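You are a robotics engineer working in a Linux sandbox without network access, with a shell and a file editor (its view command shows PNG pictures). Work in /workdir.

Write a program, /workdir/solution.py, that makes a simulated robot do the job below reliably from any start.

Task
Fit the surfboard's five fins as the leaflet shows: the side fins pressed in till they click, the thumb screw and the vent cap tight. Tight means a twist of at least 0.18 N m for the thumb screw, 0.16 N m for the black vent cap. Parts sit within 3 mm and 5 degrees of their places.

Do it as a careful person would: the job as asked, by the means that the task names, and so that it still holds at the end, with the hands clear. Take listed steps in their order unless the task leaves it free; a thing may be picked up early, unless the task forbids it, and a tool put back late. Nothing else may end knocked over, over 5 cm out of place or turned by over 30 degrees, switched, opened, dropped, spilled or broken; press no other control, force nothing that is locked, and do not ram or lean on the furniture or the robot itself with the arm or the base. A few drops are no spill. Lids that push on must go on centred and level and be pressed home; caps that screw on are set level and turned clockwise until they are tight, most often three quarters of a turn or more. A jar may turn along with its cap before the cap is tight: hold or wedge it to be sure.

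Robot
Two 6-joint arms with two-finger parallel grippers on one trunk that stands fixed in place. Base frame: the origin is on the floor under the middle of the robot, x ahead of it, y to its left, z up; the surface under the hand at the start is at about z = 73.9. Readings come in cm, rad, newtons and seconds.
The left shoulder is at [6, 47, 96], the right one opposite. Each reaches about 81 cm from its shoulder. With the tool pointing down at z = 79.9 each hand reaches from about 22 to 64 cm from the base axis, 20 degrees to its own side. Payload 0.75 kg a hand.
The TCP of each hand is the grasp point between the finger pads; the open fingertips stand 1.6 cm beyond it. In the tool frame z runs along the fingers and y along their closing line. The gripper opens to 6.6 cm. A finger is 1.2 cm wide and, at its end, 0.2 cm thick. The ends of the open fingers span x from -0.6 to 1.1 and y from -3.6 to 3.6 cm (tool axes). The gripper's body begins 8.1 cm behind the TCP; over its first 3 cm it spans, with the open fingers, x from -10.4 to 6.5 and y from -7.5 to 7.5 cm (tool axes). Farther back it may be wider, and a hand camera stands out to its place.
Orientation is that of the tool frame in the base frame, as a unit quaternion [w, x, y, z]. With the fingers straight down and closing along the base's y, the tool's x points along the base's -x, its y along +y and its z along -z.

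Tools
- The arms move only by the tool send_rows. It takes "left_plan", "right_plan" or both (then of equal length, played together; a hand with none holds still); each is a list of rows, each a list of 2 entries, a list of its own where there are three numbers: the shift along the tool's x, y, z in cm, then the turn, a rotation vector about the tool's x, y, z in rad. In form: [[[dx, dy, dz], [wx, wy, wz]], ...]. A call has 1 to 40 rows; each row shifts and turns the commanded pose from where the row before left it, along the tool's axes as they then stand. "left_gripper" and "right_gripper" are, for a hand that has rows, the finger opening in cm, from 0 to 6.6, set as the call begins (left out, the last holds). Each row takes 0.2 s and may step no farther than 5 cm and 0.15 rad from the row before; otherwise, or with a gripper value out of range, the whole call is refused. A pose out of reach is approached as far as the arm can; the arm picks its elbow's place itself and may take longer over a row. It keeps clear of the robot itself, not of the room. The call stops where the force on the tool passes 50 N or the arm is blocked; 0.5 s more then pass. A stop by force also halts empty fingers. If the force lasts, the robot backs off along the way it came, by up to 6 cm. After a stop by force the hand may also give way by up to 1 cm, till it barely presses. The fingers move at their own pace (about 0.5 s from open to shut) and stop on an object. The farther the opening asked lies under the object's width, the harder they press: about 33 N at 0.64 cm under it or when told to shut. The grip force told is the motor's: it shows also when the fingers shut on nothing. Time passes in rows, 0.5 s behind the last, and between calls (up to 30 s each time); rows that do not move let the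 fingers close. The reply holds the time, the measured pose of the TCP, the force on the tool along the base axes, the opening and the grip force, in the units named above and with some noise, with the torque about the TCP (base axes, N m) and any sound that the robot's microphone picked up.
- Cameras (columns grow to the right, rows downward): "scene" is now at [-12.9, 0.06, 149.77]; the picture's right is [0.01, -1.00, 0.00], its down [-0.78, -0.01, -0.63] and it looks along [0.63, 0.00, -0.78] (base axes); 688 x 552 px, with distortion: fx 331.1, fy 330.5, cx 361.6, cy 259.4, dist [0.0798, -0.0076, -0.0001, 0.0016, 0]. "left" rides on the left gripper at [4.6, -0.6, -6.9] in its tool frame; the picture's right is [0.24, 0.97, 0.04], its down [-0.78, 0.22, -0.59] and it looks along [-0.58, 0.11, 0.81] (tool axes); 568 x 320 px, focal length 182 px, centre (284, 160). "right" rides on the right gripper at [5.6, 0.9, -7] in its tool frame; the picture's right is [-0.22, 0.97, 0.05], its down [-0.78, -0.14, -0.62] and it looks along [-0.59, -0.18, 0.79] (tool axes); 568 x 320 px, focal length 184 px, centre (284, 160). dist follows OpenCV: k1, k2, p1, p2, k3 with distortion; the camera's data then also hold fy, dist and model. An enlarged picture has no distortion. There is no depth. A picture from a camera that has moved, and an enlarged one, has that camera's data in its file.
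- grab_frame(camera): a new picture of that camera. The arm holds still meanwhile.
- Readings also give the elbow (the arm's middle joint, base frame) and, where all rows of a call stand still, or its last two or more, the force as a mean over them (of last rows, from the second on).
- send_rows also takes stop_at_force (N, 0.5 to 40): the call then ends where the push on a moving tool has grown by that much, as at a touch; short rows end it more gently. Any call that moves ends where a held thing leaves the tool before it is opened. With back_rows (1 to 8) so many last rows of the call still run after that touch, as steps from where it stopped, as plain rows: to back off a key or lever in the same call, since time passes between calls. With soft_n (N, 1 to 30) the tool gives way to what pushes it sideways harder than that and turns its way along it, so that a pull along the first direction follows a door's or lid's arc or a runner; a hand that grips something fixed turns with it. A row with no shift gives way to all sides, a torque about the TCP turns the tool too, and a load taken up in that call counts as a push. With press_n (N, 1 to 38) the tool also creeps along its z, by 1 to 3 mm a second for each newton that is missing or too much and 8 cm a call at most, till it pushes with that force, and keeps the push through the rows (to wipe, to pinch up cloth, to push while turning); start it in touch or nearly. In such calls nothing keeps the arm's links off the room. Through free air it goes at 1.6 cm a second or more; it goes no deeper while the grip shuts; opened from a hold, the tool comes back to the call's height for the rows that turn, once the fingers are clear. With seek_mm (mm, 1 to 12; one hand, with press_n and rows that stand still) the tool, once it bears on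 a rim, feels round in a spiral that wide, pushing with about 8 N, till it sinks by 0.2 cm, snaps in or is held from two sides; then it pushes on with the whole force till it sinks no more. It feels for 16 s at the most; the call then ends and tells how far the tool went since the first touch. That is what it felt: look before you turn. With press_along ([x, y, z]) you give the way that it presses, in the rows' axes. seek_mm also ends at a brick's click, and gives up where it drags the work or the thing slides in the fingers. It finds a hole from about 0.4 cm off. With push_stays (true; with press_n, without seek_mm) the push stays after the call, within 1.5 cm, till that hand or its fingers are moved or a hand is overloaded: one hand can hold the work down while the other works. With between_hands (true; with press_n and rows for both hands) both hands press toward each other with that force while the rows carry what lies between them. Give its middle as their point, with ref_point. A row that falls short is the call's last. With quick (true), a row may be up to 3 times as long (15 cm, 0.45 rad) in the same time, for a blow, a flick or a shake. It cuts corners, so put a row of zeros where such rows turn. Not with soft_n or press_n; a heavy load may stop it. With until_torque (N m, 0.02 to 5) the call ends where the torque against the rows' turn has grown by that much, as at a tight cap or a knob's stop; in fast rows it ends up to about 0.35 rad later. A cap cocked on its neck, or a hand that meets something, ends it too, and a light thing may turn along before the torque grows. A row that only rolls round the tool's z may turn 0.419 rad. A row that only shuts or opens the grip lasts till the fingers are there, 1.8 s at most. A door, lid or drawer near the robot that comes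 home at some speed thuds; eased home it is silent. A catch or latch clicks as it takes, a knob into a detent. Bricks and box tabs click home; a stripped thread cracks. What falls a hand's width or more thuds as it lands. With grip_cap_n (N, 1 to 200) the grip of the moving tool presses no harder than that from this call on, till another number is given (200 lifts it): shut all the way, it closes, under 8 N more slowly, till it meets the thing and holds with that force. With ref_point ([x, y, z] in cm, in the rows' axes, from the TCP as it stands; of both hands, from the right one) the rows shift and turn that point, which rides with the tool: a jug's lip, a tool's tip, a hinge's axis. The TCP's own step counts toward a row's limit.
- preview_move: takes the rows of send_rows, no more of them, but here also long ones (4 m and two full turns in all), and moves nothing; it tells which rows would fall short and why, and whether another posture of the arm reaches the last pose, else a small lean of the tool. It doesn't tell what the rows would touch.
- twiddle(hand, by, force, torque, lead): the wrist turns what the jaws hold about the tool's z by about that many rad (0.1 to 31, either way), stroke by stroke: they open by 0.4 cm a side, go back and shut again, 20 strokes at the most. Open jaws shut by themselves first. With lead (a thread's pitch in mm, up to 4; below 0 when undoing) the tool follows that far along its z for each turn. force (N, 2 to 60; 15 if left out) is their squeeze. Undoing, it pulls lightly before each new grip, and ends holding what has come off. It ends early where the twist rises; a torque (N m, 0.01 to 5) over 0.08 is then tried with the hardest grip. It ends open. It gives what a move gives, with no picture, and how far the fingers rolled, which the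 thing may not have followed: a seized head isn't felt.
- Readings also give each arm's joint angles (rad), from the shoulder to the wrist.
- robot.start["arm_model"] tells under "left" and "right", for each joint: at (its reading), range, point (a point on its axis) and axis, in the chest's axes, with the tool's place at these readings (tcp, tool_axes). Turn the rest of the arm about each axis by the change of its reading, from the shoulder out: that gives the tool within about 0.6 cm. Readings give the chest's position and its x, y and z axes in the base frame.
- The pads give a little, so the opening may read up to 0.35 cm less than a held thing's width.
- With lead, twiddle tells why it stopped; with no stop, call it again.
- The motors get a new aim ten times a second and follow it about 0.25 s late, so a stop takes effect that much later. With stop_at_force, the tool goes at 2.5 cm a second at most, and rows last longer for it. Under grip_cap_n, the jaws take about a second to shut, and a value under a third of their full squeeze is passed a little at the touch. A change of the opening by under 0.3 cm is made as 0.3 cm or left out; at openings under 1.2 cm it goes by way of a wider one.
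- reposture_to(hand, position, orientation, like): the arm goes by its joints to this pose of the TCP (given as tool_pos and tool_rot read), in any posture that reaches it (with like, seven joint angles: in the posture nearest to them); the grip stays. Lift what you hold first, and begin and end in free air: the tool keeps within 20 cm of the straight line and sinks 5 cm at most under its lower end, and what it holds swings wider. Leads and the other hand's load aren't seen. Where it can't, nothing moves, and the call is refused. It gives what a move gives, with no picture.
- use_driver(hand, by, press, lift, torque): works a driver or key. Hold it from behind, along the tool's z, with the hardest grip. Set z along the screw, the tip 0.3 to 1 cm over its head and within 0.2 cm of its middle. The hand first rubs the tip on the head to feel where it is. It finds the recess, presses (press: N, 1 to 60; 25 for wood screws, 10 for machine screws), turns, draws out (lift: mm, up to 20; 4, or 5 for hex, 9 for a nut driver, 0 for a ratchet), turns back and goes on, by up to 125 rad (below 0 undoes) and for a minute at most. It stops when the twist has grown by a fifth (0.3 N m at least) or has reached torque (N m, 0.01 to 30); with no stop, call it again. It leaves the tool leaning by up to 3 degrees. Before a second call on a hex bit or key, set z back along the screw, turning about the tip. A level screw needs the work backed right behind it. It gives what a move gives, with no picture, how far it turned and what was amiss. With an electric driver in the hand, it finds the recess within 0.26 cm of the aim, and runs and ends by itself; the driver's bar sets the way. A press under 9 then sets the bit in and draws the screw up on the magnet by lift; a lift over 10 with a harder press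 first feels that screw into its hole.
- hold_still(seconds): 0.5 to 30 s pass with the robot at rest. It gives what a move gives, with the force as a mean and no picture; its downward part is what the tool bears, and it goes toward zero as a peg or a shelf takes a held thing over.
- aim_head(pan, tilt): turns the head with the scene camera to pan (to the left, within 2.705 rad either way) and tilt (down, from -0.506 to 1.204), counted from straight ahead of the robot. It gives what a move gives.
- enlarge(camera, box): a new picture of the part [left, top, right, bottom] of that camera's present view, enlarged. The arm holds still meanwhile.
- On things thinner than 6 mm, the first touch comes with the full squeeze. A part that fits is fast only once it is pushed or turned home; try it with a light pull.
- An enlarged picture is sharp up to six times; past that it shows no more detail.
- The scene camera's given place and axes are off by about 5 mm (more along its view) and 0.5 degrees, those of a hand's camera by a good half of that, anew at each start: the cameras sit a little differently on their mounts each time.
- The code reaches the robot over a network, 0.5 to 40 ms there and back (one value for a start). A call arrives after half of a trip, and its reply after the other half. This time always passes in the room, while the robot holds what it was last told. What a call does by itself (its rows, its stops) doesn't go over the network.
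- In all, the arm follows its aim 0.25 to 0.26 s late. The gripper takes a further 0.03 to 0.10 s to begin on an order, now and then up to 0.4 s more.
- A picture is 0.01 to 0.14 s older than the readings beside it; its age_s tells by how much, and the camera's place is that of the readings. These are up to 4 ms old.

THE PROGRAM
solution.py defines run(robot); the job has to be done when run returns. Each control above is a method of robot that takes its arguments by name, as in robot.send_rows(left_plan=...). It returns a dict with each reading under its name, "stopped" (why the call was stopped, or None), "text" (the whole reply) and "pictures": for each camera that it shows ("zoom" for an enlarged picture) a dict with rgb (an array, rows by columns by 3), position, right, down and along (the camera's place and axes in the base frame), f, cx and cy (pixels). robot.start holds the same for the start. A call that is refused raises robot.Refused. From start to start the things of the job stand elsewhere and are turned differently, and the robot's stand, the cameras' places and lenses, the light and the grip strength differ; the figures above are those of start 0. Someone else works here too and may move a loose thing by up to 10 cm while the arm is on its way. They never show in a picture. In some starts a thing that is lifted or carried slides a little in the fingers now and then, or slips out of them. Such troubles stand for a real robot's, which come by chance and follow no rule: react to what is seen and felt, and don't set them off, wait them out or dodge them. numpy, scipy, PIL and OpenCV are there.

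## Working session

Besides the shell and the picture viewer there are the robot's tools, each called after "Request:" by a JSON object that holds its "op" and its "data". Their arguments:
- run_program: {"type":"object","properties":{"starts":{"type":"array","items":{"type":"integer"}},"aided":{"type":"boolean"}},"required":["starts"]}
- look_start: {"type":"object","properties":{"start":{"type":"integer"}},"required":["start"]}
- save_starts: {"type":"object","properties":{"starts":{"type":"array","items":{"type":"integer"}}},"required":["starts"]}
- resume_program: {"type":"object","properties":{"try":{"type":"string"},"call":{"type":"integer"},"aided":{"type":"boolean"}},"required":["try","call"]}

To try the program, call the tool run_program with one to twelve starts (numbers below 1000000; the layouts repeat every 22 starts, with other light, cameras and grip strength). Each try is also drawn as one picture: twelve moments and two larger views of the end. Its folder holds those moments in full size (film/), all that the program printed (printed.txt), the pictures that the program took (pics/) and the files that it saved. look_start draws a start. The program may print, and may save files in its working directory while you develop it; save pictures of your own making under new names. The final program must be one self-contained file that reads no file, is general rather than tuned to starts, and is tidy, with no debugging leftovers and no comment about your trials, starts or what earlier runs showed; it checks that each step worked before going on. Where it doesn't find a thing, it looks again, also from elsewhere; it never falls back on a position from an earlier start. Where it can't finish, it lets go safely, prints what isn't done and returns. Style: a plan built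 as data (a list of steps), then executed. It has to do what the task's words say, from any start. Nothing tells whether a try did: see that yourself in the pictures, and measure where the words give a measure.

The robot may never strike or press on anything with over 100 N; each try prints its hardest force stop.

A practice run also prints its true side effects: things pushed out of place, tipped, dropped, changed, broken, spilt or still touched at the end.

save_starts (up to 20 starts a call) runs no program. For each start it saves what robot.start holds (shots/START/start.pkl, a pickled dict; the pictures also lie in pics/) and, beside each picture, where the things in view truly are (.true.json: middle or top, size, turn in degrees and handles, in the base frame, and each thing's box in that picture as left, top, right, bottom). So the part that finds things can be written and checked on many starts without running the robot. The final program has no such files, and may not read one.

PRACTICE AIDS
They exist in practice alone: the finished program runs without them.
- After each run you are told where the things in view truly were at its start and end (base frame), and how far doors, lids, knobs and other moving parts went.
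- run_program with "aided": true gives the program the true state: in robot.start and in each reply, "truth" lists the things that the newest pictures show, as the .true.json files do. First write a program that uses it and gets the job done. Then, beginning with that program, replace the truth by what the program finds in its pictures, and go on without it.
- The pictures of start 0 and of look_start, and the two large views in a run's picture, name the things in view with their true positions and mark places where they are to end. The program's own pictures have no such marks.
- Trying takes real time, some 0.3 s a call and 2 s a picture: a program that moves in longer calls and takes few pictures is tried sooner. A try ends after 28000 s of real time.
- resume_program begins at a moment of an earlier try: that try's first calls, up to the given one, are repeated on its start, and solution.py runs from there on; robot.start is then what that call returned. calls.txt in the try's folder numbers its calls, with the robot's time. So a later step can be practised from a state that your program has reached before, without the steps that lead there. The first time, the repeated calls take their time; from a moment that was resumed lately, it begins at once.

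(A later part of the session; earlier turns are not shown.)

View /workdir/runs/067_start160/film.png

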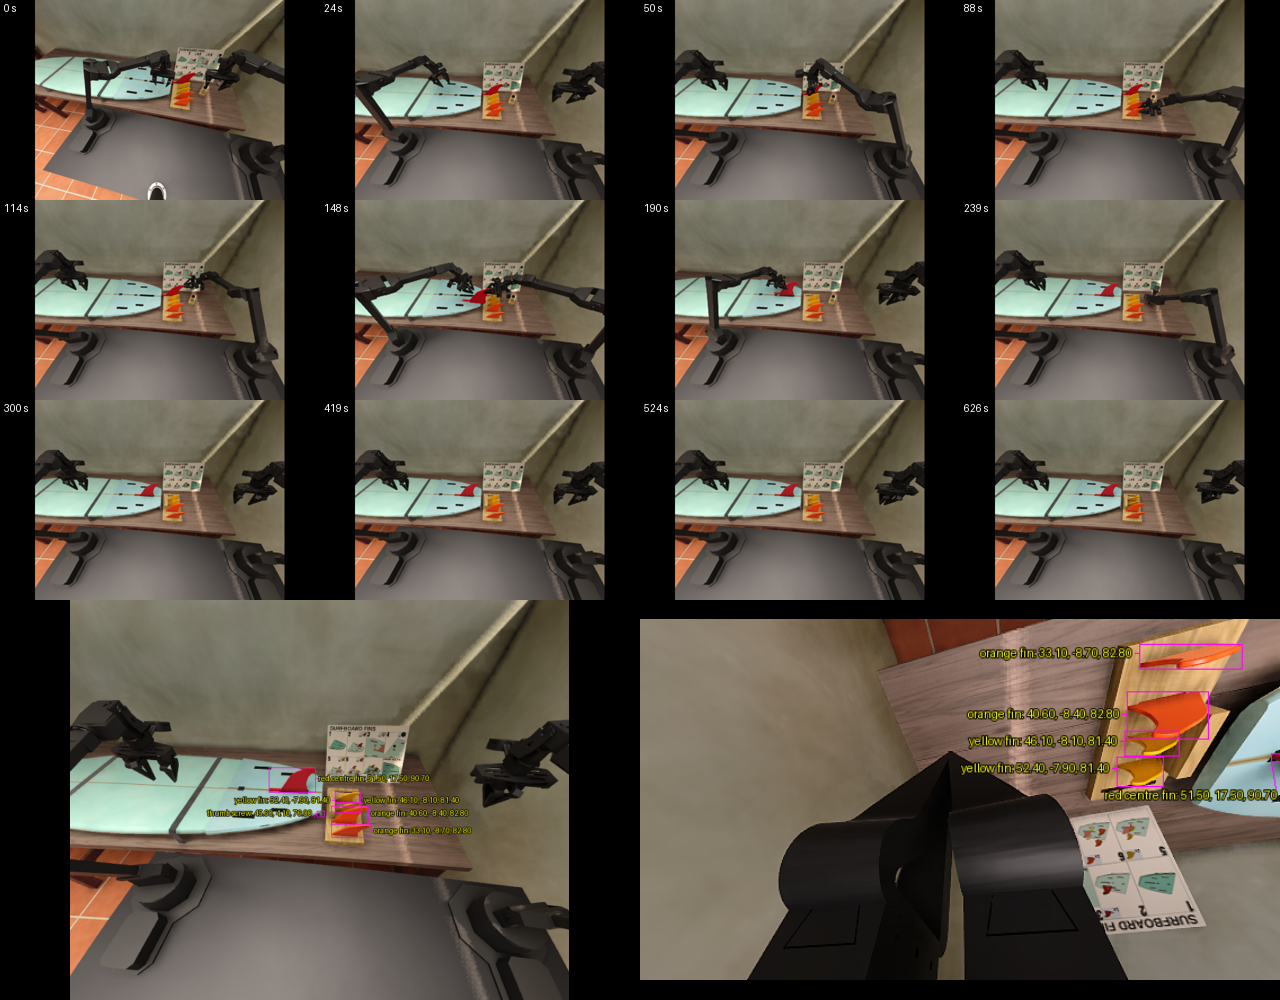

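View /workdir/runs/067_start164/film.png

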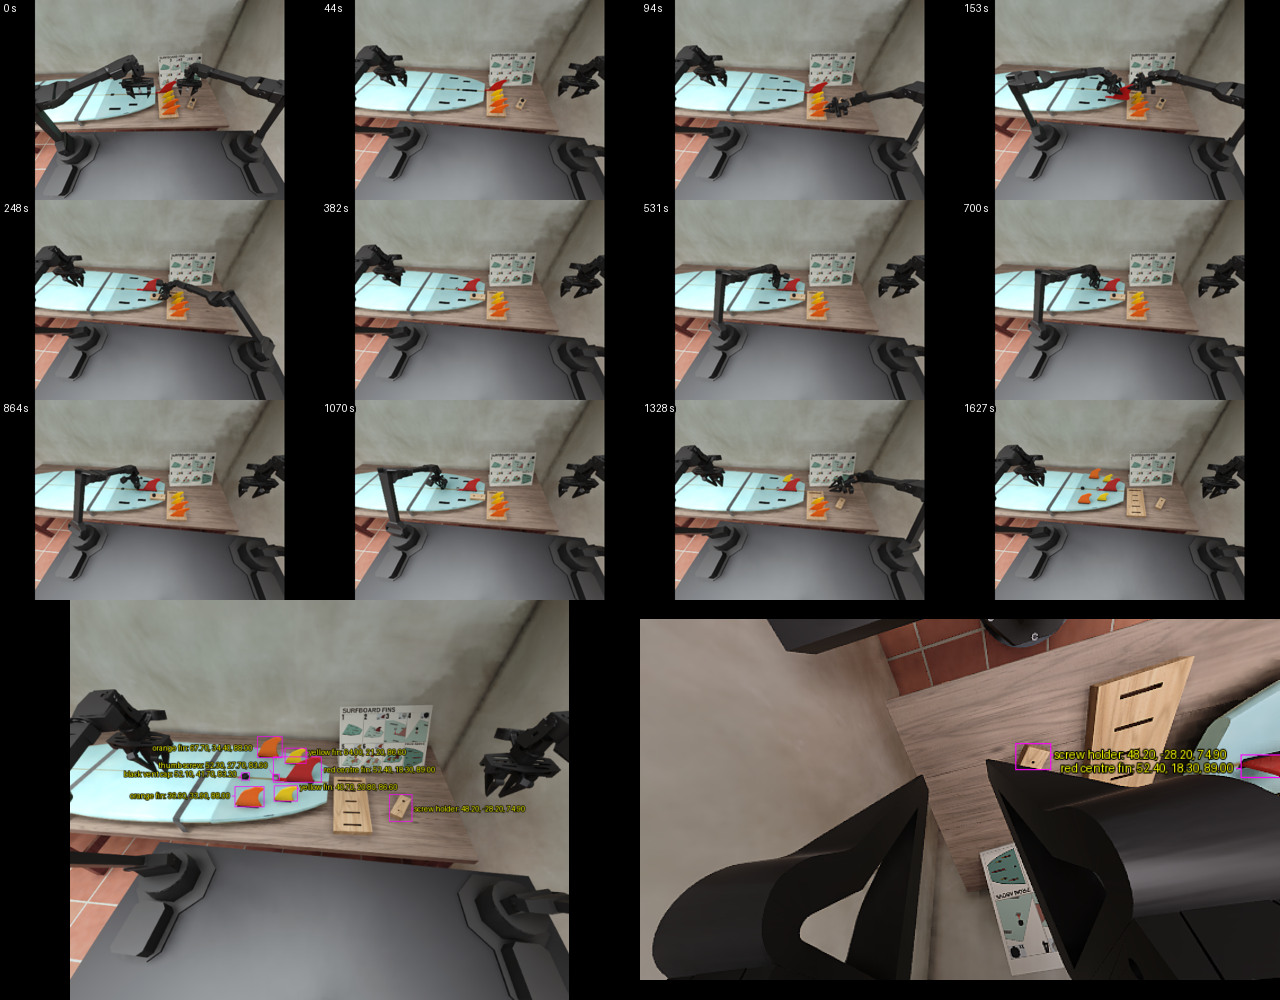

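```bash
cd /workdir; cmp solution.py runs/067_start160/solution.py && echo same; grep -l "holder.*slipped" runs/0{39,42,43,44,49,54,56,67}_*/printed.txt | while read f; do echo "$f: $(grep 'holder' $f | head -2 | cut -c1-90 | tr '\n' '|') => $(tail -1 $f | cut -c1-40)"; done; ls -d runs/0{39,42,43,44,49,54,56,67}_* | wc -l
```

```text
same
runs/039_start72/printed.txt: put the screw holder back: something has slipped out of the right hand|put the screw holder back: the screw holder is not to be seen| => GAVE UP put the screw holder back
runs/039_start81/printed.txt: bring the screw holder within reach: something has slipped out of the right hand| => GAVE UP press the far rear fin till it c
runs/039_start87/printed.txt: put the screw holder back: something has slipped out of the right hand| => DONE
runs/042_start80/printed.txt: bring the screw holder within reach: something has slipped out of the right hand|put the screw holder back: something has slipped out of the right hand| => DONE
runs/043_start105/printed.txt: put the screw holder back: something has slipped out of the right hand| => DONE
runs/043_start107/printed.txt: put the screw holder back: something has slipped out of the right hand| => DONE
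runs/049_start123/printed.txt: bring the screw holder within reach: something has slipped out of the right hand|bring the screw holder within reach: the right hand does not hold the screw holder| => DONE
runs/054_start134/printed.txt: put the screw holder back: something has slipped out of the right hand| => DONE
runs/056_start152/printed.txt: bring the screw holder within reach: something has slipped out of the right hand| => All five fins are fitted, and the thumb 
runs/067_start160/printed.txt: bring the screw holder within reach: something has slipped out of the right hand|bring the screw holder within reach: the screw holder is not to be seen| => Not done: bring the screw holder within 
96
```

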